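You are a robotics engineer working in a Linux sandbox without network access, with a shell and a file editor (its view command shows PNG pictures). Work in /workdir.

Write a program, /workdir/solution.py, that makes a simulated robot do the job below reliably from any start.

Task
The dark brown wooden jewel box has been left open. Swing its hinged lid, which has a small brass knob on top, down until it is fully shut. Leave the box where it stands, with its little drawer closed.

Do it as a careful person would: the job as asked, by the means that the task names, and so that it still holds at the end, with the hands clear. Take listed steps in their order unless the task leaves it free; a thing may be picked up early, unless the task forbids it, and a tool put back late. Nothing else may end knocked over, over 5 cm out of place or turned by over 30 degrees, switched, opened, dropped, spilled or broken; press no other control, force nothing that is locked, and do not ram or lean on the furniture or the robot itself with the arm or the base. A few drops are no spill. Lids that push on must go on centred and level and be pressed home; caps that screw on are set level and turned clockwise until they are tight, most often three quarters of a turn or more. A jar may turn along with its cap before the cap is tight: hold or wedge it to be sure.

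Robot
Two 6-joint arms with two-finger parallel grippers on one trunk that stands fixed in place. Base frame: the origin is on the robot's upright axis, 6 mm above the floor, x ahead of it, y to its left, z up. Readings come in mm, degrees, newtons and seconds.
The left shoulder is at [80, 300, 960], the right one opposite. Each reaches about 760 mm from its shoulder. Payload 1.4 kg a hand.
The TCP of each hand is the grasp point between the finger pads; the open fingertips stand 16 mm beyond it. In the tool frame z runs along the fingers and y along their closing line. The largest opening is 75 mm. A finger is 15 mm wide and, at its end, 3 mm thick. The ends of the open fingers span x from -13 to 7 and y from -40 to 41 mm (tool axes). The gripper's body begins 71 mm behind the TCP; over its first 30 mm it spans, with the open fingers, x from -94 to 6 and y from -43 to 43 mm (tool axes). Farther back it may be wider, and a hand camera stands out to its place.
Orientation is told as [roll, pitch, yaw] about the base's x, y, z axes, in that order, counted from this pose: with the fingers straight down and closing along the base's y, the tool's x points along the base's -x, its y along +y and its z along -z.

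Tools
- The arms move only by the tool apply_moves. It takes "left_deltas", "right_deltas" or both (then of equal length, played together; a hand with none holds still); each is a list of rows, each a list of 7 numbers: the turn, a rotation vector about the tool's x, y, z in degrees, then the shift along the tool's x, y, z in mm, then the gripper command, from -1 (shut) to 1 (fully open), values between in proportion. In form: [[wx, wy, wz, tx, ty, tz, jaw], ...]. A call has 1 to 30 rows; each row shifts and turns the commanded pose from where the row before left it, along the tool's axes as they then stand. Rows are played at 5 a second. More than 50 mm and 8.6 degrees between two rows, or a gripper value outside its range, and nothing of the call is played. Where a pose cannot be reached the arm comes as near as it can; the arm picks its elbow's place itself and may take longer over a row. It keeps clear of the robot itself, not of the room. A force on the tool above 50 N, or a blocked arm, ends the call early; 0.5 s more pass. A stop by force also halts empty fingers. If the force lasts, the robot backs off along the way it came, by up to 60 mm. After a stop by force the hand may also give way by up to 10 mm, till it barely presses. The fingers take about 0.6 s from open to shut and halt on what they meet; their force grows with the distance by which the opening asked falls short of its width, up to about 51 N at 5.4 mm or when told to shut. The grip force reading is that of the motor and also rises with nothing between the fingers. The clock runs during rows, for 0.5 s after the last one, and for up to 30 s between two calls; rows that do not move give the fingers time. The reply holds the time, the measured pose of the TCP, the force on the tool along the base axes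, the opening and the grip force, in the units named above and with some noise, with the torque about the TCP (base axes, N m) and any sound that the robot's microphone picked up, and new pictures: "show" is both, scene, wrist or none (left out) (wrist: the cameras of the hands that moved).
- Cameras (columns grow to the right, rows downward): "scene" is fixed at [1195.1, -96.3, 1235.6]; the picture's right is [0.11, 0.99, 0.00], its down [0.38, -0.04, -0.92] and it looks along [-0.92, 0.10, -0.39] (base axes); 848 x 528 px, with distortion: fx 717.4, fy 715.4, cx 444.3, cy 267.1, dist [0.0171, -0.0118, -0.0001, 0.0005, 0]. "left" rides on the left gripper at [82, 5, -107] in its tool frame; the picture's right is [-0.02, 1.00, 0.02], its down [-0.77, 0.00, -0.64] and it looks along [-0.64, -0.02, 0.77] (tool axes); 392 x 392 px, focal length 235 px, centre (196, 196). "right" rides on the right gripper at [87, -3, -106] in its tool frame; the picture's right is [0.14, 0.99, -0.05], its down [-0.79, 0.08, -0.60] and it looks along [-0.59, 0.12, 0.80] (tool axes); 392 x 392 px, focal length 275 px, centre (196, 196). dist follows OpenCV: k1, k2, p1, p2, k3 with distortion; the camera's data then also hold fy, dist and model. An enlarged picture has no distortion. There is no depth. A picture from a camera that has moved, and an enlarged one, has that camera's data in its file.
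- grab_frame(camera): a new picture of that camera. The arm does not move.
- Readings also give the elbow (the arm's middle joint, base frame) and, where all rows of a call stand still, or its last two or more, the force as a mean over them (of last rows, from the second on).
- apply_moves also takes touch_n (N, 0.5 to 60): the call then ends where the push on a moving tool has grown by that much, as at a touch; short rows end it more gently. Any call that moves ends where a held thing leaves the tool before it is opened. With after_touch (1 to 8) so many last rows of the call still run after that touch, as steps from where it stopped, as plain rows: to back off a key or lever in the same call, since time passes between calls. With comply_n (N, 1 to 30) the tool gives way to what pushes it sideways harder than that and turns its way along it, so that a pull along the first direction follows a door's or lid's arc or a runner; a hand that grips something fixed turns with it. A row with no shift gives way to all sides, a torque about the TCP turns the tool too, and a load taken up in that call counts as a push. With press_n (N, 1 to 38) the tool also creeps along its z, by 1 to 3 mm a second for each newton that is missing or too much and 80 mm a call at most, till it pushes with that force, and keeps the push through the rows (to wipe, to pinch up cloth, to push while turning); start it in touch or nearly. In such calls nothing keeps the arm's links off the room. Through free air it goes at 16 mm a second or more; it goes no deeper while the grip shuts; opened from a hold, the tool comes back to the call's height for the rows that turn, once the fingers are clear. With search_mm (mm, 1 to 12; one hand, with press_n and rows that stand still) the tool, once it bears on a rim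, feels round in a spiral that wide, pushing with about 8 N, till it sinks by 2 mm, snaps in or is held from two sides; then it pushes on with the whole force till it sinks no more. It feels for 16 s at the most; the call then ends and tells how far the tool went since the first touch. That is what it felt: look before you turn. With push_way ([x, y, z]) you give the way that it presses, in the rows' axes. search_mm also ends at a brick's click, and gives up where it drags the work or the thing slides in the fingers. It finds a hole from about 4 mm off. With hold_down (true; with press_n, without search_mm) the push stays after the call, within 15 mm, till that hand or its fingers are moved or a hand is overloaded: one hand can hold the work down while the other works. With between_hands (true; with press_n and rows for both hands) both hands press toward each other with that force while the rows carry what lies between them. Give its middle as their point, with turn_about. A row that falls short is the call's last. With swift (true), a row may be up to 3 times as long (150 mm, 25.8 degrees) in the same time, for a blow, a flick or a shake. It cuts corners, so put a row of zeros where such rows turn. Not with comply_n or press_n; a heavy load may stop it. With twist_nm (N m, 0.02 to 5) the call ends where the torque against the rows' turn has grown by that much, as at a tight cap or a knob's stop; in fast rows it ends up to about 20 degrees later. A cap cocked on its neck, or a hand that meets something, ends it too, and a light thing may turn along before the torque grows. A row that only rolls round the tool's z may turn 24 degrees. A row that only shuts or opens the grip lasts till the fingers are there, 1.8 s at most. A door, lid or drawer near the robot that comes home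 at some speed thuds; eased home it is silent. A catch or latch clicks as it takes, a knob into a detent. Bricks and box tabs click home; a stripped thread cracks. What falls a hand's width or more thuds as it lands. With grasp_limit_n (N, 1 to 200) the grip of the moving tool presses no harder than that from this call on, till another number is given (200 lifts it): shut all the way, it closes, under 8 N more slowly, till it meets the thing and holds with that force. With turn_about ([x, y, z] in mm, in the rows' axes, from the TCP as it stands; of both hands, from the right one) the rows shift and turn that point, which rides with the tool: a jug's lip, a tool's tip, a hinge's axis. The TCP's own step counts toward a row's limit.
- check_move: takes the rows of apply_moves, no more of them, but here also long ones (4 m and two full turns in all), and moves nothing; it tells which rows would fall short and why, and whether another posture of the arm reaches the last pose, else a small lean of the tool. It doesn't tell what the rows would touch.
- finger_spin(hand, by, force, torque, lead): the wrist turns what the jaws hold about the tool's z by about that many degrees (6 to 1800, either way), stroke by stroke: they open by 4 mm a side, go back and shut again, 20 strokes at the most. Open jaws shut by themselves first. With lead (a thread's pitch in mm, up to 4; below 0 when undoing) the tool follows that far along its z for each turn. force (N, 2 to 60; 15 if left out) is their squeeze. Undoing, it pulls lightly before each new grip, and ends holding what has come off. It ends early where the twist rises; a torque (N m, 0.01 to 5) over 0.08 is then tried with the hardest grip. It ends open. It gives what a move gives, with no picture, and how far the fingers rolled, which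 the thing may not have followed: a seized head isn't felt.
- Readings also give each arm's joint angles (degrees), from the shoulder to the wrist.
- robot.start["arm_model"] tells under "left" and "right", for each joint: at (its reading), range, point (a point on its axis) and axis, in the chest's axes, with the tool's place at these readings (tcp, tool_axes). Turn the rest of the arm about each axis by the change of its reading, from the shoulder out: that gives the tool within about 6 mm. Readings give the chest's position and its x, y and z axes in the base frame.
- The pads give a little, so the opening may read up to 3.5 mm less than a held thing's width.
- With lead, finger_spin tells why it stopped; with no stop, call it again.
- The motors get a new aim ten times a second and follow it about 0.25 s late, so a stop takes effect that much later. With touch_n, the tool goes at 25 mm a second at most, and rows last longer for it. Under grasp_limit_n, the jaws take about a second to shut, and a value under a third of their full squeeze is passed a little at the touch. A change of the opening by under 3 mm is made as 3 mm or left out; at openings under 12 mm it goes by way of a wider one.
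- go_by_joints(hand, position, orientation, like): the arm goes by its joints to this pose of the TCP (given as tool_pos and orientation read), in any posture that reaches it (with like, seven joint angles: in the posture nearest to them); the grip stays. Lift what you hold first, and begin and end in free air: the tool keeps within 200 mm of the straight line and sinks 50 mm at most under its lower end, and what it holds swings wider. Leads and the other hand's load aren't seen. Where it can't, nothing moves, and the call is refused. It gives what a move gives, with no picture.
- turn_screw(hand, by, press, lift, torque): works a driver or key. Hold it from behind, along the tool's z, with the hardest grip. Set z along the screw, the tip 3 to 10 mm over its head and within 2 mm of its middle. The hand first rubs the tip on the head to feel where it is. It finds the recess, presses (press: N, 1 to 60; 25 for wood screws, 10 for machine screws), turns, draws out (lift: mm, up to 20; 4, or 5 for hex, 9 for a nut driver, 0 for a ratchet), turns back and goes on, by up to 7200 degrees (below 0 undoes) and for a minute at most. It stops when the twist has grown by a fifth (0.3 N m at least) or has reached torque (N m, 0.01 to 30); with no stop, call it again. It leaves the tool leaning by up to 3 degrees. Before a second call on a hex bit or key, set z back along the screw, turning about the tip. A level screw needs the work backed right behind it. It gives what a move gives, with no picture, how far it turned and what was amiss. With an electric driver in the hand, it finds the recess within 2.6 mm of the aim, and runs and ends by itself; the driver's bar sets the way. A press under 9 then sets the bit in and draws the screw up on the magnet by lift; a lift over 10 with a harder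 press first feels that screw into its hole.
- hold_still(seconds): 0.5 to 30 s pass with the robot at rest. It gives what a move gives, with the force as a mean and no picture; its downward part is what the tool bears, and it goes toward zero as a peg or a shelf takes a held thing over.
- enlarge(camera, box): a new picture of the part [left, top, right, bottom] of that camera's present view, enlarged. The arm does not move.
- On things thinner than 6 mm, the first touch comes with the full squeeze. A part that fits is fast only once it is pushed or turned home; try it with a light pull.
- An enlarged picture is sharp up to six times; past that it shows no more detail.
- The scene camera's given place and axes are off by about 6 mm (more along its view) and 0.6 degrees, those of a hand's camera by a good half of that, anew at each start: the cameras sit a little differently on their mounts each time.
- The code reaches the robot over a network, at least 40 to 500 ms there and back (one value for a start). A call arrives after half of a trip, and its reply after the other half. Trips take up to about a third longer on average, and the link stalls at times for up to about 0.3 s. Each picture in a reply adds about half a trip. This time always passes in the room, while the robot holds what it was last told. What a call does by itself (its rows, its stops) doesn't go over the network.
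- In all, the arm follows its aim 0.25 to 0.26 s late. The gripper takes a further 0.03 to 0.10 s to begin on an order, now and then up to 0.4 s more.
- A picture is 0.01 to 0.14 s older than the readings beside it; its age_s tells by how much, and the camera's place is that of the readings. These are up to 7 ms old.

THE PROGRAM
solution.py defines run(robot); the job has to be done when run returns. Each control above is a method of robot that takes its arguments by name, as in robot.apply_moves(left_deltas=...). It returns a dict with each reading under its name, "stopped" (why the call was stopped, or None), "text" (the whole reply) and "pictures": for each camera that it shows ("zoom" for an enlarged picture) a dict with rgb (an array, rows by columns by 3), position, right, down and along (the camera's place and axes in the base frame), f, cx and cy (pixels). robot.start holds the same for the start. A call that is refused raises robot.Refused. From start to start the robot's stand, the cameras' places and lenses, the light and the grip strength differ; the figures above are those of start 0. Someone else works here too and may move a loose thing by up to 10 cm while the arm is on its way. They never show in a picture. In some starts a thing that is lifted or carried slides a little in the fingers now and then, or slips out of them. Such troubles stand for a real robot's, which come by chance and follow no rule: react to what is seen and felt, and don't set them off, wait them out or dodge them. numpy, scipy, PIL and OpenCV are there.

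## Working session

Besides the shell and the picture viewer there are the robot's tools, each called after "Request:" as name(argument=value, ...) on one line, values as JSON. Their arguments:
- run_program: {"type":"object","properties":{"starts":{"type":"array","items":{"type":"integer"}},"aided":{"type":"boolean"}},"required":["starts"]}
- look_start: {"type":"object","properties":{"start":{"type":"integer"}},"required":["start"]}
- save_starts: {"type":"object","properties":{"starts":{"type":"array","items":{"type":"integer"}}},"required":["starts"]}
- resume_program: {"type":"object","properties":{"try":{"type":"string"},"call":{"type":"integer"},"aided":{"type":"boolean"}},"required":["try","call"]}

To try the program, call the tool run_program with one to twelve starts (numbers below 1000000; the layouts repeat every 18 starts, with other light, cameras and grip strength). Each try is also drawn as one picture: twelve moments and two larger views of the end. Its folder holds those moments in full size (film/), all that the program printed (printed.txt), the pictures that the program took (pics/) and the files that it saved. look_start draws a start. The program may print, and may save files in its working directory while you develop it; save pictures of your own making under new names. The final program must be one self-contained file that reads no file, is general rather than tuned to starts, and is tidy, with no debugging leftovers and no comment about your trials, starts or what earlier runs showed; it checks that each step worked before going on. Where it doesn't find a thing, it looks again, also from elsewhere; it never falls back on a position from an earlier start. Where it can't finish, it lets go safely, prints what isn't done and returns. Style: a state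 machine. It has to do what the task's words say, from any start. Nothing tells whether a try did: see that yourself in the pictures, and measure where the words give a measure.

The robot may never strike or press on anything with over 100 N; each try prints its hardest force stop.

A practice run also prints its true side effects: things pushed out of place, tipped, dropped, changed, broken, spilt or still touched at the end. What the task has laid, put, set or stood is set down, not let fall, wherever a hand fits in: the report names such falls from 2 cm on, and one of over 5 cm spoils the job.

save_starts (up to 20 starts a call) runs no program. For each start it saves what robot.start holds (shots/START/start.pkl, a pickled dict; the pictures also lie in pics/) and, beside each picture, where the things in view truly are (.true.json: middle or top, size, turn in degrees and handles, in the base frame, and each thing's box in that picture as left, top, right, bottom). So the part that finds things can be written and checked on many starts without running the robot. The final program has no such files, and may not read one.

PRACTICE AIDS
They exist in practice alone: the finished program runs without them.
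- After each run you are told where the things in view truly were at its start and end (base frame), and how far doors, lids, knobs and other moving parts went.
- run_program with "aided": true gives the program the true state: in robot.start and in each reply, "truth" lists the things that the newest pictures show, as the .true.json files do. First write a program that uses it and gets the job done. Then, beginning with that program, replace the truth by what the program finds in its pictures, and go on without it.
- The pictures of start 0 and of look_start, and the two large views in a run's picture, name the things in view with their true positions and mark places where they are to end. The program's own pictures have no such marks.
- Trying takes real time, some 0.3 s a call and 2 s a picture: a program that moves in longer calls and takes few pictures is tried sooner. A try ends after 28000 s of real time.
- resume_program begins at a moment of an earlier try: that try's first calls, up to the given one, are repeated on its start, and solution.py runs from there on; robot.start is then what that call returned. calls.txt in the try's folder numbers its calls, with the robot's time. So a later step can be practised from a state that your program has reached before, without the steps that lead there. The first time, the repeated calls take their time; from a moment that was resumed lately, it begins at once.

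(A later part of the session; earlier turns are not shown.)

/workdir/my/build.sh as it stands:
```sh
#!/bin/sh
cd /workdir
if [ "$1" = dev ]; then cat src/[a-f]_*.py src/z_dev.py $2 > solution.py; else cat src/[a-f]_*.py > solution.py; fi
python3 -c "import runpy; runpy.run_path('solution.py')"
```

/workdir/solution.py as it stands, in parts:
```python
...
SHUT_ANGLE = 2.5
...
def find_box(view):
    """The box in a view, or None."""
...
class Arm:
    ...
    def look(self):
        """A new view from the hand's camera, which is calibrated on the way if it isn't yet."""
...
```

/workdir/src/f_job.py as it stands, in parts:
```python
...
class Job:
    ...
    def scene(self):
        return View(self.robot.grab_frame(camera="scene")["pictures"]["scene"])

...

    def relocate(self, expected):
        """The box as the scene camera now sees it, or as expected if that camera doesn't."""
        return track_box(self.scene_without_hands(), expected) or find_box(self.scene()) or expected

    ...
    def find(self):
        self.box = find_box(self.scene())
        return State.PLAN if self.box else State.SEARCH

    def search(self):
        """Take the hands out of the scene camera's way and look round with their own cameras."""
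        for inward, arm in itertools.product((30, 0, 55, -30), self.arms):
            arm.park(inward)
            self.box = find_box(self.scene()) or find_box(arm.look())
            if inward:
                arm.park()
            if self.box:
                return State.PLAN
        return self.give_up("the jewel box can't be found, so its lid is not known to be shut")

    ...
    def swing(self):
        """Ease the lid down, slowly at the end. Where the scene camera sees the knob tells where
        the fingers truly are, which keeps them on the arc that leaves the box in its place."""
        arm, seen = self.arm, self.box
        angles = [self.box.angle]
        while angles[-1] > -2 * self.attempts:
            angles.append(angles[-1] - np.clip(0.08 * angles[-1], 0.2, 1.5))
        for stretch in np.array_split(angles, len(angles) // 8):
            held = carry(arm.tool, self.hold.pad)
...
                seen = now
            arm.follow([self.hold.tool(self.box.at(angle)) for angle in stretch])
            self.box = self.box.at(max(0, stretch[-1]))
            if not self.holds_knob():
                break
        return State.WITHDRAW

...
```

Request:
run_program(starts=[16,9,12,17], aided=true)

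```text
start 16: the program ran to its end; ended at 103 s after 66 calls; force stops 0; side effects: none; picture: runs/016_start16/film.png
truly, at the start (base frame, mm): lid of the jewel box middle [667.0, 11.0, 892.0], turned to 86.4 degrees (shut 0.0, open 100.0); large pearl bead middle [439.0, 344.0, 760.0], turned -59.0 degrees; large pearl bead middle [410.0, 369.0, 760.0], turned -141.0 degrees; large pearl bead middle [437.0, 374.0, 760.0], turned 131.0 degrees; large pearl bead middle [410.0, 391.0, 760.0], turned 85.0 degrees; pearl dish middle [438.0, 380.0, 763.0], turned -55.0 degrees; large pearl bead middle [433.0, 386.0, 760.0], turned -82.0 degrees; large pearl bead middle [445.0, 383.0, 760.0], turned -117.0 degrees; large pearl bead middle [464.0, 375.0, 760.0], turned -130.0 degrees; large pearl bead middle [442.0, 395.0, 760.0], turned 18.0 degrees; large pearl bead middle [422.0, 406.0, 760.0], turned 70.0 degrees; large pearl bead middle [456.0, 393.0, 760.0], turned -21.0 degrees; large pearl bead middle [437.0, 414.0, 760.0], turned 60.0 degrees; large pearl bead middle [456.0, 411.0, 760.0], turned 148.0 degrees; tare key of the scale middle [340.0, 452.0, 769.0], slid to -0.0 (shut 0.0, open 2.0); bead scale middle [346.0, 511.0, 761.0], turned -43.0 degrees
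truly, at the end (base frame, mm): lid of the jewel box middle [713.0, -28.0, 842.0], turned to -0.0 degrees (shut 0.0, open 100.0); large pearl bead middle [439.0, 344.0, 760.0], turned -59.0 degrees; large pearl bead middle [410.0, 369.0, 760.0], turned -141.0 degrees; large pearl bead middle [437.0, 374.0, 760.0], turned 131.0 degrees; large pearl bead middle [410.0, 391.0, 760.0], turned 85.0 degrees; pearl dish middle [438.0, 380.0, 763.0], turned -55.0 degrees; large pearl bead middle [433.0, 386.0, 760.0], turned -82.0 degrees; large pearl bead middle [445.0, 383.0, 760.0], turned -117.0 degrees; large pearl bead middle [464.0, 375.0, 760.0], turned -130.0 degrees; large pearl bead middle [442.0, 395.0, 760.0], turned 18.0 degrees; large pearl bead middle [422.0, 406.0, 760.0], turned 70.0 degrees; large pearl bead middle [456.0, 393.0, 760.0], turned -21.0 degrees; large pearl bead middle [437.0, 414.0, 760.0], turned 60.0 degrees; large pearl bead middle [456.0, 411.0, 760.0], turned 148.0 degrees; tare key of the scale middle [340.0, 452.0, 769.0], slid to -0.0 (shut 0.0, open 2.0); bead scale middle [346.0, 511.0, 761.0], turned -43.0 degrees
truly, parts that move: lid of the jewel box turns from 0 (shut) to 100 (open) degrees: 86.4 at the start, 0 to 86.8 on the way, -0 at the end; tare key of the scale slides from 0 (shut) to 2 (open) mm: -0 at the start, -0 to -0 on the way, -0 at the end; drawer of the jewel box slides from 0 (shut) to 70 (open) mm: 0 at the start, 0 to 0 on the way, 0 at the end

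start 9: the program ran to its end; ended at 77 s after 51 calls; force stops 0; side effects: none; picture: runs/016_start9/film.png
truly, at the start (base frame, mm): lid of the jewel box middle [662.0, 47.0, 900.0], turned to 83.5 degrees (shut 0.0, open 100.0); large pearl bead middle [462.0, 384.0, 768.0], turned 44.0 degrees; large pearl bead middle [454.0, 393.0, 768.0], turned 83.0 degrees; large pearl bead middle [484.0, 370.0, 768.0], turned 51.0 degrees; large pearl bead middle [474.0, 386.0, 768.0], turned 157.0 degrees; large pearl bead middle [466.0, 395.0, 768.0], turned -56.0 degrees; large pearl bead middle [457.0, 404.0, 768.0], turned 8.0 degrees; pearl dish middle [472.0, 392.0, 770.0], turned -29.0 degrees; large pearl bead middle [478.0, 398.0, 768.0], turned -92.0 degrees; large pearl bead middle [469.0, 407.0, 768.0], turned 44.0 degrees; large pearl bead middle [461.0, 416.0, 768.0], turned 117.0 degrees; large pearl bead middle [482.0, 409.0, 768.0], turned 7.0 degrees; large pearl bead middle [473.0, 418.0, 768.0], turned -166.0 degrees; large pearl bead middle [501.0, 399.0, 768.0], turned -76.0 degrees; tare key of the scale middle [325.0, 484.0, 777.0], slid to -0.0 (shut 0.0, open 2.0); faceted bead middle [615.0, 296.0, 764.0], turned -3.0 degrees
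truly, at the end (base frame, mm): lid of the jewel box middle [703.0, 9.0, 849.0], turned to -0.0 degrees (shut 0.0, open 100.0); large pearl bead middle [462.0, 384.0, 768.0], turned 44.0 degrees; large pearl bead middle [454.0, 393.0, 768.0], turned 83.0 degrees; large pearl bead middle [484.0, 370.0, 768.0], turned 51.0 degrees; large pearl bead middle [474.0, 386.0, 768.0], turned 157.0 degrees; large pearl bead middle [466.0, 395.0, 768.0], turned -56.0 degrees; large pearl bead middle [457.0, 404.0, 768.0], turned 8.0 degrees; pearl dish middle [472.0, 392.0, 770.0], turned -29.0 degrees; large pearl bead middle [478.0, 398.0, 768.0], turned -92.0 degrees; large pearl bead middle [469.0, 407.0, 768.0], turned 44.0 degrees; large pearl bead middle [461.0, 416.0, 768.0], turned 117.0 degrees; large pearl bead middle [482.0, 409.0, 768.0], turned 7.0 degrees; large pearl bead middle [473.0, 418.0, 768.0], turned -166.0 degrees; large pearl bead middle [501.0, 399.0, 768.0], turned -76.0 degrees; tare key of the scale middle [325.0, 484.0, 777.0], slid to -0.0 (shut 0.0, open 2.0); faceted bead middle [615.0, 296.0, 764.0], turned -3.0 degrees
truly, parts that move: lid of the jewel box turns from 0 (shut) to 100 (open) degrees: 83.5 at the start, -0 to 83.6 on the way, -0 at the end; tare key of the scale slides from 0 (shut) to 2 (open) mm: -0 at the start, -0 to -0 on the way, -0 at the end

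start 12: the program ran to its end; ended at 76 s after 51 calls; force stops 0; side effects: none; picture: runs/016_start12/film.png
truly, at the start (base frame, mm): lid of the jewel box middle [680.0, 51.0, 888.0], turned to 73.1 degrees (shut 0.0, open 100.0); large pearl bead middle [431.0, 408.0, 757.0], turned -13.0 degrees; large pearl bead middle [394.0, 415.0, 757.0], turned 58.0 degrees; large pearl bead middle [377.0, 420.0, 757.0], turned 125.0 degrees; large pearl bead middle [406.0, 427.0, 757.0], turned 178.0 degrees; large pearl bead middle [395.0, 433.0, 757.0], turned -35.0 degrees; pearl dish middle [403.0, 432.0, 759.0], turned -8.0 degrees; large pearl bead middle [376.0, 438.0, 757.0], turned 62.0 degrees; large pearl bead middle [406.0, 440.0, 757.0], turned -70.0 degrees; large pearl bead middle [395.0, 445.0, 757.0], turned 65.0 degrees; large pearl bead middle [433.0, 452.0, 757.0], turned -31.0 degrees; large pearl bead middle [377.0, 458.0, 757.0], turned -135.0 degrees; large pearl bead middle [407.0, 460.0, 757.0], turned 2.0 degrees; large pearl bead middle [392.0, 465.0, 757.0], turned -158.0 degrees; tare key of the scale middle [317.0, 481.0, 766.0], slid to -0.0 (shut 0.0, open 2.0); faceted bead middle [615.0, 305.0, 753.0], turned -1.0 degrees
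truly, at the end (base frame, mm): lid of the jewel box middle [715.0, 22.0, 838.0], turned to -0.0 degrees (shut 0.0, open 100.0); jewel box middle [715.0, 22.0, 789.0], turned 51.0 degrees; drawer of the jewel box middle [727.0, 12.0, 766.0], slid to 0.0 (shut 0.0, open 70.0); beading line middle [672.0, 235.0, 756.0]; flower pendant middle [758.0, 210.0, 752.0], turned -38.0 degrees; oval bead middle [745.0, 228.0, 753.0], turned 65.0 degrees; faceted bead middle [738.0, 236.0, 752.0], turned 50.0 degrees; faceted bead middle [730.0, 242.0, 752.0], turned 64.0 degrees; crystal bead middle [684.0, 260.0, 754.0], turned -2.0 degrees; speckled bead middle [722.0, 247.0, 752.0], turned 75.0 degrees; pearl bead middle [691.0, 258.0, 751.0], turned -14.0 degrees; crystal bead middle [698.0, 256.0, 751.0], turned 70.0 degrees; speckled bead middle [714.0, 252.0, 752.0], turned 64.0 degrees; pearl bead middle [706.0, 255.0, 751.0], turned 149.0 degrees; bead box middle [873.0, 79.0, 761.0], turned -40.0 degrees; speckled bead middle [672.0, 281.0, 753.0], turned -122.0 degrees
truly, parts that move: lid of the jewel box turns from 0 (shut) to 100 (open) degrees: 73.1 at the start, -0 to 73.1 on the way, -0 at the end; tare key of the scale slides from 0 (shut) to 2 (open) mm: -0 at the start, -0 to -0 on the way, -0 at the end; drawer of the jewel box slides from 0 (shut) to 70 (open) mm: 0 at the start, 0 to 0 on the way, 0 at the end

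start 17: the program ran to its end; ended at 46 s after 32 calls; force stops 0; side effects: none; picture: runs/016_start17/film.png
truly, at the start (base frame, mm): lid of the jewel box middle [599.0, 23.0, 888.0], turned to 80.0 degrees (shut 0.0, open 100.0); large pearl bead middle [386.0, 380.0, 756.0], turned 92.0 degrees; large pearl bead middle [367.0, 383.0, 756.0], turned 55.0 degrees; large pearl bead middle [377.0, 387.0, 756.0], turned 166.0 degrees; pearl dish middle [375.0, 392.0, 758.0], turned -19.0 degrees; large pearl bead middle [357.0, 390.0, 756.0], turned 92.0 degrees; large pearl bead middle [368.0, 394.0, 756.0], turned -46.0 degrees; large pearl bead middle [379.0, 399.0, 756.0], turned -83.0 degrees; large pearl bead middle [390.0, 402.0, 756.0], turned -120.0 degrees; large pearl bead middle [359.0, 401.0, 756.0], turned 18.0 degrees; large pearl bead middle [370.0, 406.0, 756.0], turned 55.0 degrees; large pearl bead middle [381.0, 410.0, 756.0], turned 18.0 degrees; large pearl bead middle [361.0, 413.0, 756.0], turned 129.0 degrees; large pearl bead middle [372.0, 417.0, 756.0], turned -157.0 degrees; faceted bead middle [562.0, 277.0, 752.0], turned -6.0 degrees; small crystal bead middle [586.0, 280.0, 750.0], turned -5.0 degrees
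truly, at the end (base frame, mm): lid of the jewel box middle [636.0, -14.0, 837.0], turned to -0.0 degrees (shut 0.0, open 100.0); jewel box middle [636.0, -14.0, 789.0], turned 45.0 degrees; drawer of the jewel box middle [647.0, -25.0, 765.0], slid to 0.0 (shut 0.0, open 70.0); beading line middle [607.0, 222.0, 748.0]; small crystal bead middle [621.0, 216.0, 749.0], turned 84.0 degrees; small crystal bead middle [627.0, 216.0, 749.0], turned 109.0 degrees; crystal bead middle [629.0, 222.0, 750.0], turned 37.0 degrees; pearl bead middle [635.0, 217.0, 750.0], turned 65.0 degrees; faceted bead middle [562.0, 277.0, 752.0], turned -6.0 degrees; crystal bead middle [643.0, 216.0, 750.0], turned 99.0 degrees; speckled bead middle [617.0, 248.0, 752.0], turned -129.0 degrees; pearl bead middle [651.0, 218.0, 750.0], turned 115.0 degrees; speckled bead middle [629.0, 245.0, 752.0], turned -97.0 degrees; small crystal bead middle [611.0, 263.0, 750.0], turned -39.0 degrees; small crystal bead middle [586.0, 280.0, 750.0], turned -5.0 degrees; speckled bead middle [660.0, 221.0, 751.0], turned 89.0 degrees
truly, parts that move: lid of the jewel box turns from 0 (shut) to 100 (open) degrees: 80 at the start, -0 to 80 on the way, -0 at the end; drawer of the jewel box slides from 0 (shut) to 70 (open) mm: 0 at the start, 0 to 0 on the way, 0 at the end
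```

```bash
cd /workdir && python3 my/sum.py 016
```

```text
016_start12 appr aim pinc swin with chec plan appr plan
   right [ 0. 61.7 15. 40. 72.5] [-0.9 -0. 8.6] True
   sight 96/110 99/70 96/85 94/96 93/104 98/161 96/115
   watch 98/303 97/282 97/226 94/223 94/214 91/160 88/135 100/76 99/71 100/70 100/69 100/124 100/124
   maxshift 2 end [ 0.  0.  0.  0. -0.] angle 73.1->72.3] grip ['13.7', '8.0'] seen -0.3 | HEARD thud | The lid is shut. | The lid is shut.
016_start16 appr aim pinc with chec plan appr aim pinc swin with chec
   right [ 0. 62.1 25. 40. 86.6] [ 1.2 -0. 9.5] True
   sight 98/124 90/66 91/90 96/106 96/110 99/271 99/123 94/67 91/90 95/105 95/106 97/170
   watch 100/248 100/255 99/235 99/237 99/240 98/212 97/224 90/178 80/119 99/72 91/64 96/66 97/68 97/66 100/100
   maxshift 3 end [ 2.   1.   0.   0.4 -0. ] angle 86.4->86.4] grip ['0.0', '10.0'] seen 0. | HEARD thud | The lid is shut.
016_start17 appr aim pinc swin with chec
   left [ 0. 15. 35. 90. 78.7] [-0. -0. 7.6] True
   sight 100/152 98/82 100/76 100/68 100/66 95/259
   watch 96/239 96/228 96/230 95/191 93/190 100/89
   maxshift 0 end [ 0.  0.  0.  0. -0.] angle 80.0->79.8] grip ['13.7', '8.4'] seen -1.1 | HEARD thud | The lid is shut.
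016_start9 appr plan appr aim pinc swin with chec
   right [ 0. 65.8 25. 40. 83.9] [1.3 0. 8.3] True
   sight 99/134 95/72 88/78 93/92 93/92 98/175
   watch 26/49 89/167 98/175 86/163 76/117 72/116 80/125 90/90 80/57 100/49 100/48 100/47 100/47 100/47 82/60
   maxshift 2 end [ 0.  -1.   0.   0.8 -0. ] angle 83.5->83.6] grip ['13.6', '6.4'] seen -0.4 | HEARD thud | The lid is shut.
```

```bash
cd /workdir && python3 - <<'EOF'
def sub(path, old, new):
    s=open(path).read(); assert s.count(old)==1,(path,old); open(path,'w').write(s.replace(old,new))
f='src/f_job.py'
sub(f,'len(angles) // 8)','len(angles) // 9 + 1)')
sub(f,'''    def relocate(self, expected):''','''    def discover(self, view):
        """The box in a view, or None. It was left open, so at first a shut one is a mistake."""
        box = find_box(view)
        return box if box and (self.attempts or box.angle > 2 * SHUT_ANGLE) else None

    def relocate(self, expected):''')
sub(f,'''        self.box = find_box(self.scene())
''','''        self.box = self.discover(self.scene())
''')
sub(f,'self.box = find_box(self.scene()) or find_box(arm.look())','self.box = self.discover(self.scene()) or self.discover(arm.look())')
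EOF
sh my/build.sh && wc solution.py && awk 'length>108' solution.py; python3 -m pyflakes solution.py 2>&1 | head; sed -n 1,50p solution.py; cat src/f_job.py
```

```text
  864  4508 38912 solution.py
python3.13: No module named pyflakes
"""Shut the jewel box: pinch the brass knob and ease the lid down about its hinge.

A model of the box is fitted to the scene picture to learn where the hinge is. The same model,
fitted to the hand camera's pictures, tells where the fingers truly are against the box.
Lengths are in mm and angles in degrees; a frame is a 4 x 4 matrix.
"""
import itertools
from collections import namedtuple
from enum import Enum, auto

import cv2
import numpy as np
from scipy.ndimage import gaussian_filter1d, map_coordinates
from scipy.spatial.transform import Rotation

# The box in its hinge frame (x to the front, y along the hinge, z up), as opposite corners.
BODY = np.array([[1.0, -80.0, -86.0], [111.0, 80.0, -1.0]])
HOLLOW = np.array([[9.0, -72.0, -34.0], [103.0, 72.0, -1.0]])
LID = np.array([[1.0, -80.0, 0.0], [111.0, 80.0, 12.0]])
BODY_ROUNDING, LID_ROUNDING = 1.0, 3.0
KNOB = np.array([95.0, 0.0, 23.0])
KNOB_WIDTH = 14.0
PUSH_SPOT = np.array([62.0, 0.0, 12.0])
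SHUT_ANGLE = 2.5

# The hand in its tool frame; a finger's y counts outward from its pad.
FULL_OPENING = 75.0
FINGER_EDGES = [([7, 3.1, 5], [7, 6.3, -13]), ([7, 7.3, -16], [7, 18.6, -43]),
                ([-41.2, 0, -37], [-18.6, 0, -1]), ([-18.6, 0, -1], [-8.3, 0, 11])]
FINGER_HULL = np.array([[7, 0, 10], [7, 3, 10], [-4, 0, 16], [-4, 3, 16], [7, 0, -72], [7, 26, -56],
                        [7, 26, -72], [-19, 0, -1], [-92, 26, -50], [-92, 6, -72]], float)
PALM = np.array([[-94.0, -48.0, -85.0], [7.0, 48.0, -63.0]])
PAD = np.array([0.0, 0.0, 8.0])
FINGERTIP = np.array([6.0, 0.0, 15.0])
IN_PLAIN_VIEW = np.array([-55.0, 0.0, 220.0])
TO_CAMERA = np.array([0.6, 0.0, -0.8])
CAMERA_ROOM = 26.0
READY_OPENING = 36.0
PINCH_FORCE = 4.0

# The arms.
CHEST = np.array([0.0, 0.0, 960.0])
SEARCH_RADIUS = 1100.0
USUAL_LAG = np.array([0.22, 0.85, 0.55, 0.45, 0.35, 0.25])

# Ways to move the lid, the best first: its point, the tool's point, the angle to bring it to.
WAYS = [(KNOB, PAD, 0.0), (PUSH_SPOT, FINGERTIP, 0.0), (PUSH_SPOT, FINGERTIP, 45.0)]
PINCH_ATTEMPTS, ATTEMPTS = 3, 5




# ---------------------------------------------------------------- the job

class State(Enum):
    FIND = auto()
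    SEARCH = auto()
    PLAN = auto()
    APPROACH = auto()
    AIM = auto()
    PINCH = auto()
    SWING = auto()
    PUSH = auto()
    WITHDRAW = auto()
    CHECK = auto()
    END = auto()


class Job:
    """One method for each state; it returns the state that follows."""

    def __init__(self, robot):
        self.robot = robot
        self.arms = [Arm(robot, side) for side in ("left", "right")]
        self.arm = self.box = self.hold = None
        self.attempts = 0

    @property
    def ways(self):
        return WAYS if self.attempts <= PINCH_ATTEMPTS else WAYS[1:]

    def scene(self):
        return View(self.robot.grab_frame(camera="scene")["pictures"]["scene"])

    def scene_without_hands(self):
        view = self.scene()
        for arm in self.arms:
            arm.hide_in(view, inverse(arm.tool) @ view.camera)
        return view

    def discover(self, view):
        """The box in a view, or None. It was left open, so at first a shut one is a mistake."""
        box = find_box(view)
        return box if box and (self.attempts or box.angle > 2 * SHUT_ANGLE) else None

    def relocate(self, expected):
        """The box as the scene camera now sees it, or as expected if that camera doesn't."""
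        return track_box(self.scene_without_hands(), expected) or find_box(self.scene()) or expected

    def sight(self, spread, sweep=0):
        """Learn from the hand's camera where the hand is against the box. False if it can't."""
        fit = self.arm.sight([self.box], spread, sweep)
        if fit.sound:
            self.arm.error, self.box = fit.values[:6], self.box.at(fit.values[6])
        return fit.sound

    def knob_in_hand(self):
        return carry(inverse(self.arm.tool), self.box.knob)

    def holds_knob(self):
        return 0.55 * KNOB_WIDTH < self.arm.opening < 1.3 * KNOB_WIDTH

    @staticmethod
    def give_up(reason):
        print(f"Not done: {reason}.")
        return State.END

    def find(self):
        self.box = self.discover(self.scene())
        return State.PLAN if self.box else State.SEARCH

    def search(self):
        """Take the hands out of the scene camera's way and look round with their own cameras."""
        for inward, arm in itertools.product((30, 0, 55, -30), self.arms):
            arm.park(inward)
            self.box = self.discover(self.scene()) or self.discover(arm.look())
            if inward:
                arm.park()
            if self.box:
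                return State.PLAN
        return self.give_up("the jewel box can't be found, so its lid is not known to be shut")

    def plan(self):
        if self.box.angle < SHUT_ANGLE:
            print("The lid is shut.")
            return State.END
        if self.attempts == ATTEMPTS:
            return self.give_up(f"the lid is still open by {self.box.angle:.0f} degrees")
        self.attempts += 1
        arm, self.hold = best_plan(self.arms, self.box, self.ways)
        if arm is None:
            return self.give_up("the lid is still open, as it is out of reach")
        if self.arm not in (None, arm):
            self.arm.park()
        self.arm = arm
        return State.APPROACH

    def approach(self):
        """Bring the hand near, and see that the box is still there and truly within reach."""
        arm, planned = self.arm, self.box
        arm.look()
        arm.rise_to(planned.z + 140)
        arm.go(self.hold.tool(planned, steeper=20, back=80, off=50))
        self.box = self.relocate(planned)
        if np.abs(self.box.corners() - planned.corners()).max() > 15:
            return State.PLAN
        if not self.sight((4, 15, 1), sweep=5):
            return State.WITHDRAW
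        self.hold = best_plan([arm], self.box, self.ways)[1]
        if self.hold is None:
            return State.PLAN
        if self.hold.spot is KNOB:
            return State.AIM
        other_hand_can_pinch = best_plan(self.arms, self.box, self.ways)[1].spot is KNOB
        return State.PLAN if other_hand_can_pinch else State.PUSH

    def aim(self):
        """Set the open fingers round the knob, looking again after each step."""
        self.arm.set_opening(READY_OPENING)
        for off, stride, spread in ((40, 20, (2, 5, 0.5)), (14, 5, (0.5, 3, 0.5)), (2, 3, (0.5, 3, 0.5))):
            self.arm.go(self.hold.tool(self.box, off=off), stride)
            if not self.sight(spread):
                return State.WITHDRAW
        self.arm.nudge(self.hold.tool(self.box))
        in_place = self.sight((0.5, 1, 1)) and np.linalg.norm(self.knob_in_hand() - PAD) < 6
        return State.PINCH if in_place else State.WITHDRAW

    def pinch(self):
        self.hold = self.hold._replace(pad=self.knob_in_hand() * [1, 0, 1])
        self.arm.set_opening(0, grasp_limit_n=PINCH_FORCE)
        if self.arm.opening > KNOB_WIDTH:
            self.arm.set_opening(0)
        return State.SWING if self.holds_knob() else State.WITHDRAW

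    def swing(self):
        """Ease the lid down, slowly at the end. Where the scene camera sees the knob tells where
        the fingers truly are, which keeps them on the arc that leaves the box in its place."""
        arm, seen = self.arm, self.box
        angles = [self.box.angle]
        while angles[-1] > -2 * self.attempts:
            angles.append(angles[-1] - np.clip(0.08 * angles[-1], 0.2, 1.5))
        for stretch in np.array_split(angles, len(angles) // 9 + 1):
            held = carry(arm.tool, self.hold.pad)
            if now := track_box(self.scene_without_hands(), seen.turned_to(held)):
                arm.error[3:] += np.clip(now.knob - held, -2.5, 2.5)
                seen = now
            arm.follow([self.hold.tool(self.box.at(angle)) for angle in stretch])
            self.box = self.box.at(max(0, stretch[-1]))
            if not self.holds_knob():
                break
        return State.WITHDRAW

    def push(self):
        """Where the knob can't be had, lead the lid down with the shut fingertips."""
        self.arm.set_opening(0)
        self.arm.go(self.hold.tool(self.box, off=25), 15)
        if self.sight((2, 5, 0.5)):
            angles = np.arange(self.box.angle + 18, self.hold.last_angle, -1.5)
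            self.arm.follow([self.hold.tool(self.box.at(angle)) for angle in angles])
            self.box = self.box.at(self.hold.last_angle)
        return State.WITHDRAW

    def withdraw(self):
        """Let go, lift the fingers straight off the lid and stand back."""
        arm = self.arm
        arm.set_opening(READY_OPENING)
        if arm.opening < 0.8 * READY_OPENING:
            arm.set_opening(FULL_OPENING)
        if arm.opening < 1.5 * KNOB_WIDTH:
            return self.give_up("the fingers don't open, so the hand is not clear of the box")
        arm.go(frame(shift=45 * self.box.lid[:3, 2]) @ arm.tool, 8)
        arm.go(lookout(arm, self.box))
        return State.CHECK

    def check(self):
        """See that the lid is shut and that the box stands where it stood. A shut box's outline
        nearly fits an open one's body, so it has to do better than those with the lid raised."""
        choices = [self.box.at(angle) for angle in range(0, 100, 15)]
        view = self.scene_without_hands()
        fits = [fit_box(view, box, (16, 10, 6, 3, 2.5), (6, 6, 0.3, 3, 8)) for box in choices]
        best = max(*fits, self.arm.sight(choices, (3, 10, 8)), key=lambda fit: fit.merit)
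        self.box = self.box.at(best.values[-1])
        if not best.sound or self.box.angle < -2 * SHUT_ANGLE:
            return State.FIND
        if self.box.angle >= SHUT_ANGLE:
            return State.PLAN
        print("The lid is shut.")
        shift = np.linalg.norm((self.relocate(self.box).corners() - self.box.corners()).mean(axis=0))
        return self.give_up(f"the box has moved by {shift:.0f} mm") if shift > 40 else State.END


def run(robot):
    job, state = Job(robot), State.FIND
    while state is not State.END:
        try:
            state = getattr(job, state.name.lower())()
        except Blocked as reason:
            if state in (State.SEARCH, State.PLAN, State.WITHDRAW):
                state = job.give_up(f"an arm is blocked ({reason}), and the lid is not known to be shut")
            else:
                state = State.WITHDRAW
```

```bash
cd /workdir && ls && ls src my && wc -l solution.py && sed -n 1,330p solution.py
```

```text
my
pics
runs
shots
solution.py
src
start0
my:
build.sh
exp_blind.py
exp_faults.py
exp_lag.py
fing.py
fing2.py
kin.py
lag.py
lefts.png
lib.py
reach.py
scenes0.png
scenes1.png
show.py
src_v1
sum.py
t_check.py
t_dims.py
t_handfind.py
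t_plan.py
t_scene.py
t_v.py
t_watch.py
v.png
v1.png
v2.png

src:
a_head.py
b_geom.py
c_vision.py
d_arm.py
e_plan.py
f_job.py
z_dev.py
864 solution.py
"""Shut the jewel box: pinch the brass knob and ease the lid down about its hinge.

A model of the box is fitted to the scene picture to learn where the hinge is. The same model,
fitted to the hand camera's pictures, tells where the fingers truly are against the box.
Lengths are in mm and angles in degrees; a frame is a 4 x 4 matrix.
"""
import itertools
from collections import namedtuple
from enum import Enum, auto

import cv2
import numpy as np
from scipy.ndimage import gaussian_filter1d, map_coordinates
from scipy.spatial.transform import Rotation

# The box in its hinge frame (x to the front, y along the hinge, z up), as opposite corners.
BODY = np.array([[1.0, -80.0, -86.0], [111.0, 80.0, -1.0]])
HOLLOW = np.array([[9.0, -72.0, -34.0], [103.0, 72.0, -1.0]])
LID = np.array([[1.0, -80.0, 0.0], [111.0, 80.0, 12.0]])
BODY_ROUNDING, LID_ROUNDING = 1.0, 3.0
KNOB = np.array([95.0, 0.0, 23.0])
KNOB_WIDTH = 14.0
PUSH_SPOT = np.array([62.0, 0.0, 12.0])
SHUT_ANGLE = 2.5

# The hand in its tool frame; a finger's y counts outward from its pad.
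FULL_OPENING = 75.0
FINGER_EDGES = [([7, 3.1, 5], [7, 6.3, -13]), ([7, 7.3, -16], [7, 18.6, -43]),
                ([-41.2, 0, -37], [-18.6, 0, -1]), ([-18.6, 0, -1], [-8.3, 0, 11])]
FINGER_HULL = np.array([[7, 0, 10], [7, 3, 10], [-4, 0, 16], [-4, 3, 16], [7, 0, -72], [7, 26, -56],
                        [7, 26, -72], [-19, 0, -1], [-92, 26, -50], [-92, 6, -72]], float)
PALM = np.array([[-94.0, -48.0, -85.0], [7.0, 48.0, -63.0]])
PAD = np.array([0.0, 0.0, 8.0])
FINGERTIP = np.array([6.0, 0.0, 15.0])
IN_PLAIN_VIEW = np.array([-55.0, 0.0, 220.0])
TO_CAMERA = np.array([0.6, 0.0, -0.8])
CAMERA_ROOM = 26.0
READY_OPENING = 36.0
PINCH_FORCE = 4.0

# The arms.
CHEST = np.array([0.0, 0.0, 960.0])
SEARCH_RADIUS = 1100.0
USUAL_LAG = np.array([0.22, 0.85, 0.55, 0.45, 0.35, 0.25])

# Ways to move the lid, the best first: its point, the tool's point, the angle to bring it to.
WAYS = [(KNOB, PAD, 0.0), (PUSH_SPOT, FINGERTIP, 0.0), (PUSH_SPOT, FINGERTIP, 45.0)]
PINCH_ATTEMPTS, ATTEMPTS = 3, 5


# ---------------------------------------------------------------- geometry

def frame(turn=(0, 0, 0), shift=(0, 0, 0)):
    """The frame with this rotation vector and this origin."""
    result = np.eye(4)
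    result[:3, :3] = cv2.Rodrigues(np.radians(np.asarray(turn, float)))[0]
    result[:3, 3] = shift
    return result


def frame_of_axes(axes, origin):
    return frame(Rotation.from_matrix(np.transpose(axes)).as_rotvec(degrees=True), origin)


def inverse(a):
    return np.linalg.inv(a)


def carry(a, points):
    """Points given in frame a, told in its parent."""
    return np.asarray(points) @ a[:3, :3].T + a[:3, 3]


def difference(a, b):
    """The turn and the shift that lead from frame a to frame b, in a's axes."""
    step = inverse(a) @ b
    return np.r_[Rotation.from_matrix(step[:3, :3]).as_rotvec(degrees=True), step[:3, 3]]


def unit(v):
    return v / np.maximum(np.linalg.norm(v, axis=-1, keepdims=True), 1e-9)


def corners(block):
    return np.array(list(itertools.product(*block.T)))


def block_edges(block, rounding):
    """Points along the twelve edges of a rounded block's core, with the edges' directions."""
    core = block + [[rounding], [-rounding]]
    points, directions = [], []
    for a, b in itertools.combinations(corners(core), 2):
        if np.count_nonzero(a != b) == 1:
            count = max(1, int(np.linalg.norm(b - a) / 4))
            points.append(a + np.outer((np.arange(count) + 0.5) / count, b - a))
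            directions.append(np.tile(unit(b - a), (count, 1)))
    return np.vstack(points), np.vstack(directions)


def ray_span(eye, points, block):
    """Where the rays from the eye through the points enter and leave a block (1 = at the point)."""
    rays = points - eye
    t = (block[:, None] - eye) / np.where(np.abs(rays) < 1e-9, 1e-9, rays)
    return t.min(axis=0).max(axis=1), t.max(axis=0).min(axis=1)


class Box(namedtuple("Box", "x y z yaw angle")):
    """The middle of the hinge, the way the box faces and how far its lid is open."""

    PARTS = [(*block_edges(block, rounding), rounding, block is LID) for block, rounding
             in ((BODY, BODY_ROUNDING), (HOLLOW, 0.0), (LID, LID_ROUNDING))]

    @property
    def hinge(self):
        return frame((0, 0, self.yaw), self[:3])

    @property
    def lid(self):
        return self.hinge @ frame((0, -self.angle, 0))

    @property
    def knob(self):
        return carry(self.lid, KNOB)

    def at(self, angle):
        return self._replace(angle=angle)

    def turned_to(self, point):
        """The box with its lid turned so that the knob is nearest to a point."""
        x, _, z = carry(inverse(self.hinge), point)
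        return self.at(np.degrees(np.arctan2(z, x) - np.arctan2(KNOB[2], KNOB[0])))

    def place(self, points, on_lid):
        return np.where(on_lid[:, None], carry(self.lid, points), carry(self.hinge, points))

    def corners(self):
        return np.vstack([carry(self.hinge, corners(BODY)), carry(self.lid, corners(LID))])

    def shows_wood(self, eye, points):
        """Whether the eye sees wood towards each point, and not the lining or the room."""
        def span(part, block):
            return ray_span(carry(inverse(part), eye), carry(inverse(part), points), block)

        lid_in, lid_out = span(self.lid, LID)
        body_in, body_out = span(self.hinge, BODY)
        hollow_in, hollow_out = span(self.hinge, HOLLOW)
        height_out = eye[2] + hollow_out * (points[:, 2] - eye[2]) - self.z
        lining = ((hollow_in < hollow_out) & (hollow_in < body_in + 1e-6)
                  & (height_out < HOLLOW[0, 2] + 0.01))
        return (lid_in < lid_out) | ((body_in < body_out) & ~lining)

    def outline(self, eye):
        """Where the wood ends as seen from the eye: points, outward directions and whether they
        are on the lid, each in the frame of its part."""
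        found = []
        for points, directions, rounding, on_lid in self.PARTS:
            part = self.lid if on_lid else self.hinge
            across = unit(np.cross(directions, points - carry(inverse(part), eye)))
            for outward in (across, -across):
                edge = points + rounding * outward
                keep = (self.shows_wood(eye, carry(part, edge - 2.0 * outward))
                        & self.shows_wood(eye, carry(part, edge - 0.3 * outward))
                        & ~self.shows_wood(eye, carry(part, edge + (0.3 + rounding / 2) * outward))
                        & ~self.shows_wood(eye, carry(part, edge + 3.0 * outward)))
                found.append((edge[keep], outward[keep], np.full(keep.sum(), on_lid)))
        return [np.concatenate(column) for column in zip(*found)]


# ---------------------------------------------------------------- vision

class View:
    """One picture as a pinhole camera sees it."""

    def __init__(self, picture):
        rgb = np.ascontiguousarray(picture["rgb"], np.uint8)
        self.focal = np.array([picture["f"], picture.get("fy", picture["f"])])
        self.centre = np.array([picture["cx"], picture["cy"]]) - 0.5
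        self.clear = np.ones(rgb.shape[:2], np.uint8)
        if picture.get("dist") is not None:
            matrix = np.vstack([np.c_[np.diag(self.focal), self.centre], [0, 0, 1]])
            rgb, self.clear = (cv2.undistort(image, matrix, np.asarray(picture["dist"], float))
                               for image in (rgb, self.clear))
        self.clear = cv2.erode(self.clear, np.ones((5, 5)), borderValue=0)
        axes = [picture[name] for name in ("right", "down", "along")]
        self.camera = frame_of_axes(axes, picture["position"])
        self.colour = cv2.GaussianBlur(rgb.astype(np.float32), (0, 0), 0.8) + 4
        self.darkness = -np.log(self.colour.mean(axis=2))
        self.redness = np.log(self.colour[..., 0] / self.colour[..., 1])
        self.channels = cv2.split(self.colour)
        self.wood_traits = (self.redness, self.redness + 0.5 * self.darkness)

    def project(self, points, camera=None):
        local = carry(inverse(self.camera if camera is None else camera), points)
        return local[..., :2] / np.maximum(local[..., 2:], 5.0) * self.focal + self.centre

    def point_at(self, pixels, depth):
        rays = (np.asarray(pixels) - self.centre) / self.focal
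        return carry(self.camera, depth * np.c_[rays, np.ones(len(rays))])

    def hide(self, points, camera):
        """Leave out of account what a convex thing with these corners covers."""
        hull = cv2.convexHull(self.project(points, camera).round().astype(np.int32))
        cv2.fillConvexPoly(self.clear, hull, 0)
        cv2.polylines(self.clear, [hull], True, 0, 9)

    @staticmethod
    def sample(image, pixels):
        return map_coordinates(image, [pixels[..., 1], pixels[..., 0]], output=float, order=1)

    def find_edges(self, traits, pixels, normals, reach):
        """How far along each normal the clearest edge lies at which one of the traits drops,
        and whether there is one."""
        steps = np.arange(-reach - 2, reach + 2.1, 0.5)
        lines = pixels[:, None] + steps[:, None] * normals[:, None]

        def slope_of(image, blur):
            return gaussian_filter1d(self.sample(image, lines), blur, order=1, mode="nearest")

        drop = -np.min([slope_of(trait, 2.0) for trait in traits], axis=0)
        slope = np.linalg.norm([slope_of(channel, 1.0) for channel in self.channels], axis=0)
        before, middle, after = slope[:, :-2], slope[:, 1:-1], slope[:, 2:]
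        peak = (middle > before) & (middle >= after) & (np.abs(steps[1:-1]) <= reach)
        peak &= (drop[:, 1:-1] > 0.012) & (self.sample(self.clear, lines[:, 1:-1]) > 0.99)
        best = np.argmax(peak * middle * (1 - 0.5 * (steps[1:-1] / reach) ** 2), axis=1)
        a, b, c = (v[np.arange(len(best)), best] for v in (before, middle, after))
        return steps[best + 1] + 0.25 * (c - a) / np.maximum(2 * b - a - c, 1e-6), peak.any(axis=1)


class Fit(namedtuple("Fit", "values share count")):
    """A model's values, with the share and the count of its outline's points that lie on edges."""

    @property
    def sound(self):
        return self.share > 0.72 and self.count > 35

    @property
    def merit(self):
        return self.sound, self.share + self.count / 1000


def fit_outline(view, traits, outline, guess, spread, reaches, start=None):
    """Move a model's outline onto the picture's edges, searching less far at each round.

    outline(values) gives the edges' normals and a function from values to the edges' pixels.
    spread is how far each value may be expected to lie from its guess.
    """
    values = np.array(guess if start is None else start, float)
    share = count = 0
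    for reach in reaches:
        pixels_of, normals = outline(values)
        pixels = pixels_of(values)
        in_sight = view.sample(view.clear, pixels) > 0.99
        offsets, seen = view.find_edges(traits, pixels, normals, reach)
        seen &= in_sight
        if seen.sum() < 8:
            return Fit(values, 0.0, 0)
        edges = pixels + offsets[:, None] * normals

        def misses(v):
            return np.sum((pixels_of(v) - edges) * normals, axis=1)[seen]

        for _ in range(3):
            miss = misses(values)
            slopes = np.column_stack([(misses(values + d) - miss) * 1e3 for d in np.diag(spread) / 1e3])
            weighted = slopes.T / (1 + (miss / (0.25 * reach)) ** 2)
            values = values - spread * np.linalg.solve(weighted @ slopes + np.eye(len(values)),
                                                       weighted @ miss + (values - guess) / spread)
        count = int(np.sum(np.abs(misses(values)) < 1.5))
        share = count / in_sight.sum()
    return Fit(values, share, count)


def box_outline(view, scene_of):
    """The outline for fit_outline where scene_of(values) gives the box and the camera's frame."""
    def outline(values):
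        box, camera = scene_of(values)
        points, outward, on_lid = box.outline(camera[:3, 3])

        def pixels_of(v, push=0.0):
            box, camera = scene_of(v)
            return view.project(box.place(points + push * outward, on_lid), camera)

        return pixels_of, unit(pixels_of(values, 0.5) - pixels_of(values))
    return outline


def fit_box(view, box, reaches, spread=(60, 60, 60, 20, 20)):
    """Refine a guess at the box in a view whose camera is trusted."""
    outline = box_outline(view, lambda values: (Box(*values), view.camera))
    return fit_outline(view, view.wood_traits, outline, np.array(box), np.array(spread), reaches)


def best_of(fits):
    """The shine on the lid's rim makes a second edge just inside the true one, so of two fits
    alike the one with the higher lid is taken."""
    return max(fits, key=lambda fit: fit.share + 0.006 * Box(*fit.values).angle)


def settle_box(view, rough):
    """The box that fits best near a rough guess."""
    box = Box(*fit_box(view, rough, (12, 8, 5, 3)).values)
    return Box(*best_of(fit_box(view, box.at(box.angle + more), (3, 3, 2.5))
                        for more in (-6, 0, 3, 5, 7, 9)).values)


def track_box(view, expected):
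    """The box if it is seen within some millimetres of where it is expected, else None."""
    fit = best_of(fit_box(view, expected, reaches, (6, 6, 0.3, 3, 3))
                  for reaches in ((3, 3, 2.5), (10, 6, 3, 2.5)))
    return Box(*fit.values) if fit.sound else None


def wood_patches(view):
    """Masks of the large dark red patches, at several strictnesses."""
    redness, darkness = (cv2.GaussianBlur(image, (0, 0), 1.5) for image in (view.redness, view.darkness))
    pale, red = np.percentile(redness[view.clear > 0], [20, 99])
    wood_darkness = np.median(darkness[(redness >= red) & (view.clear > 0)])
    known = []
    for lighter, strictness in itertools.product((0.45, 0.25, 0.8, -0.1), (0.5, 0.35, 0.7)):
        mask = view.clear * ((redness > pale + strictness * (red - pale))
                             & (darkness > wood_darkness - lighter))
        mask = cv2.morphologyEx(mask, cv2.MORPH_OPEN, np.ones((5, 5)))
        joined = cv2.morphologyEx(mask, cv2.MORPH_CLOSE, np.ones((11, 11)))
        count, labels, stats, _ = cv2.connectedComponentsWithStats(joined)
        for label in range(1, count):
            if stats[label, 4] > 2000 and all(np.abs(stats[label, :4] - k).max() > 6 for k in known):
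                known.append(stats[label, :4])
                yield mask * (labels == label)
```

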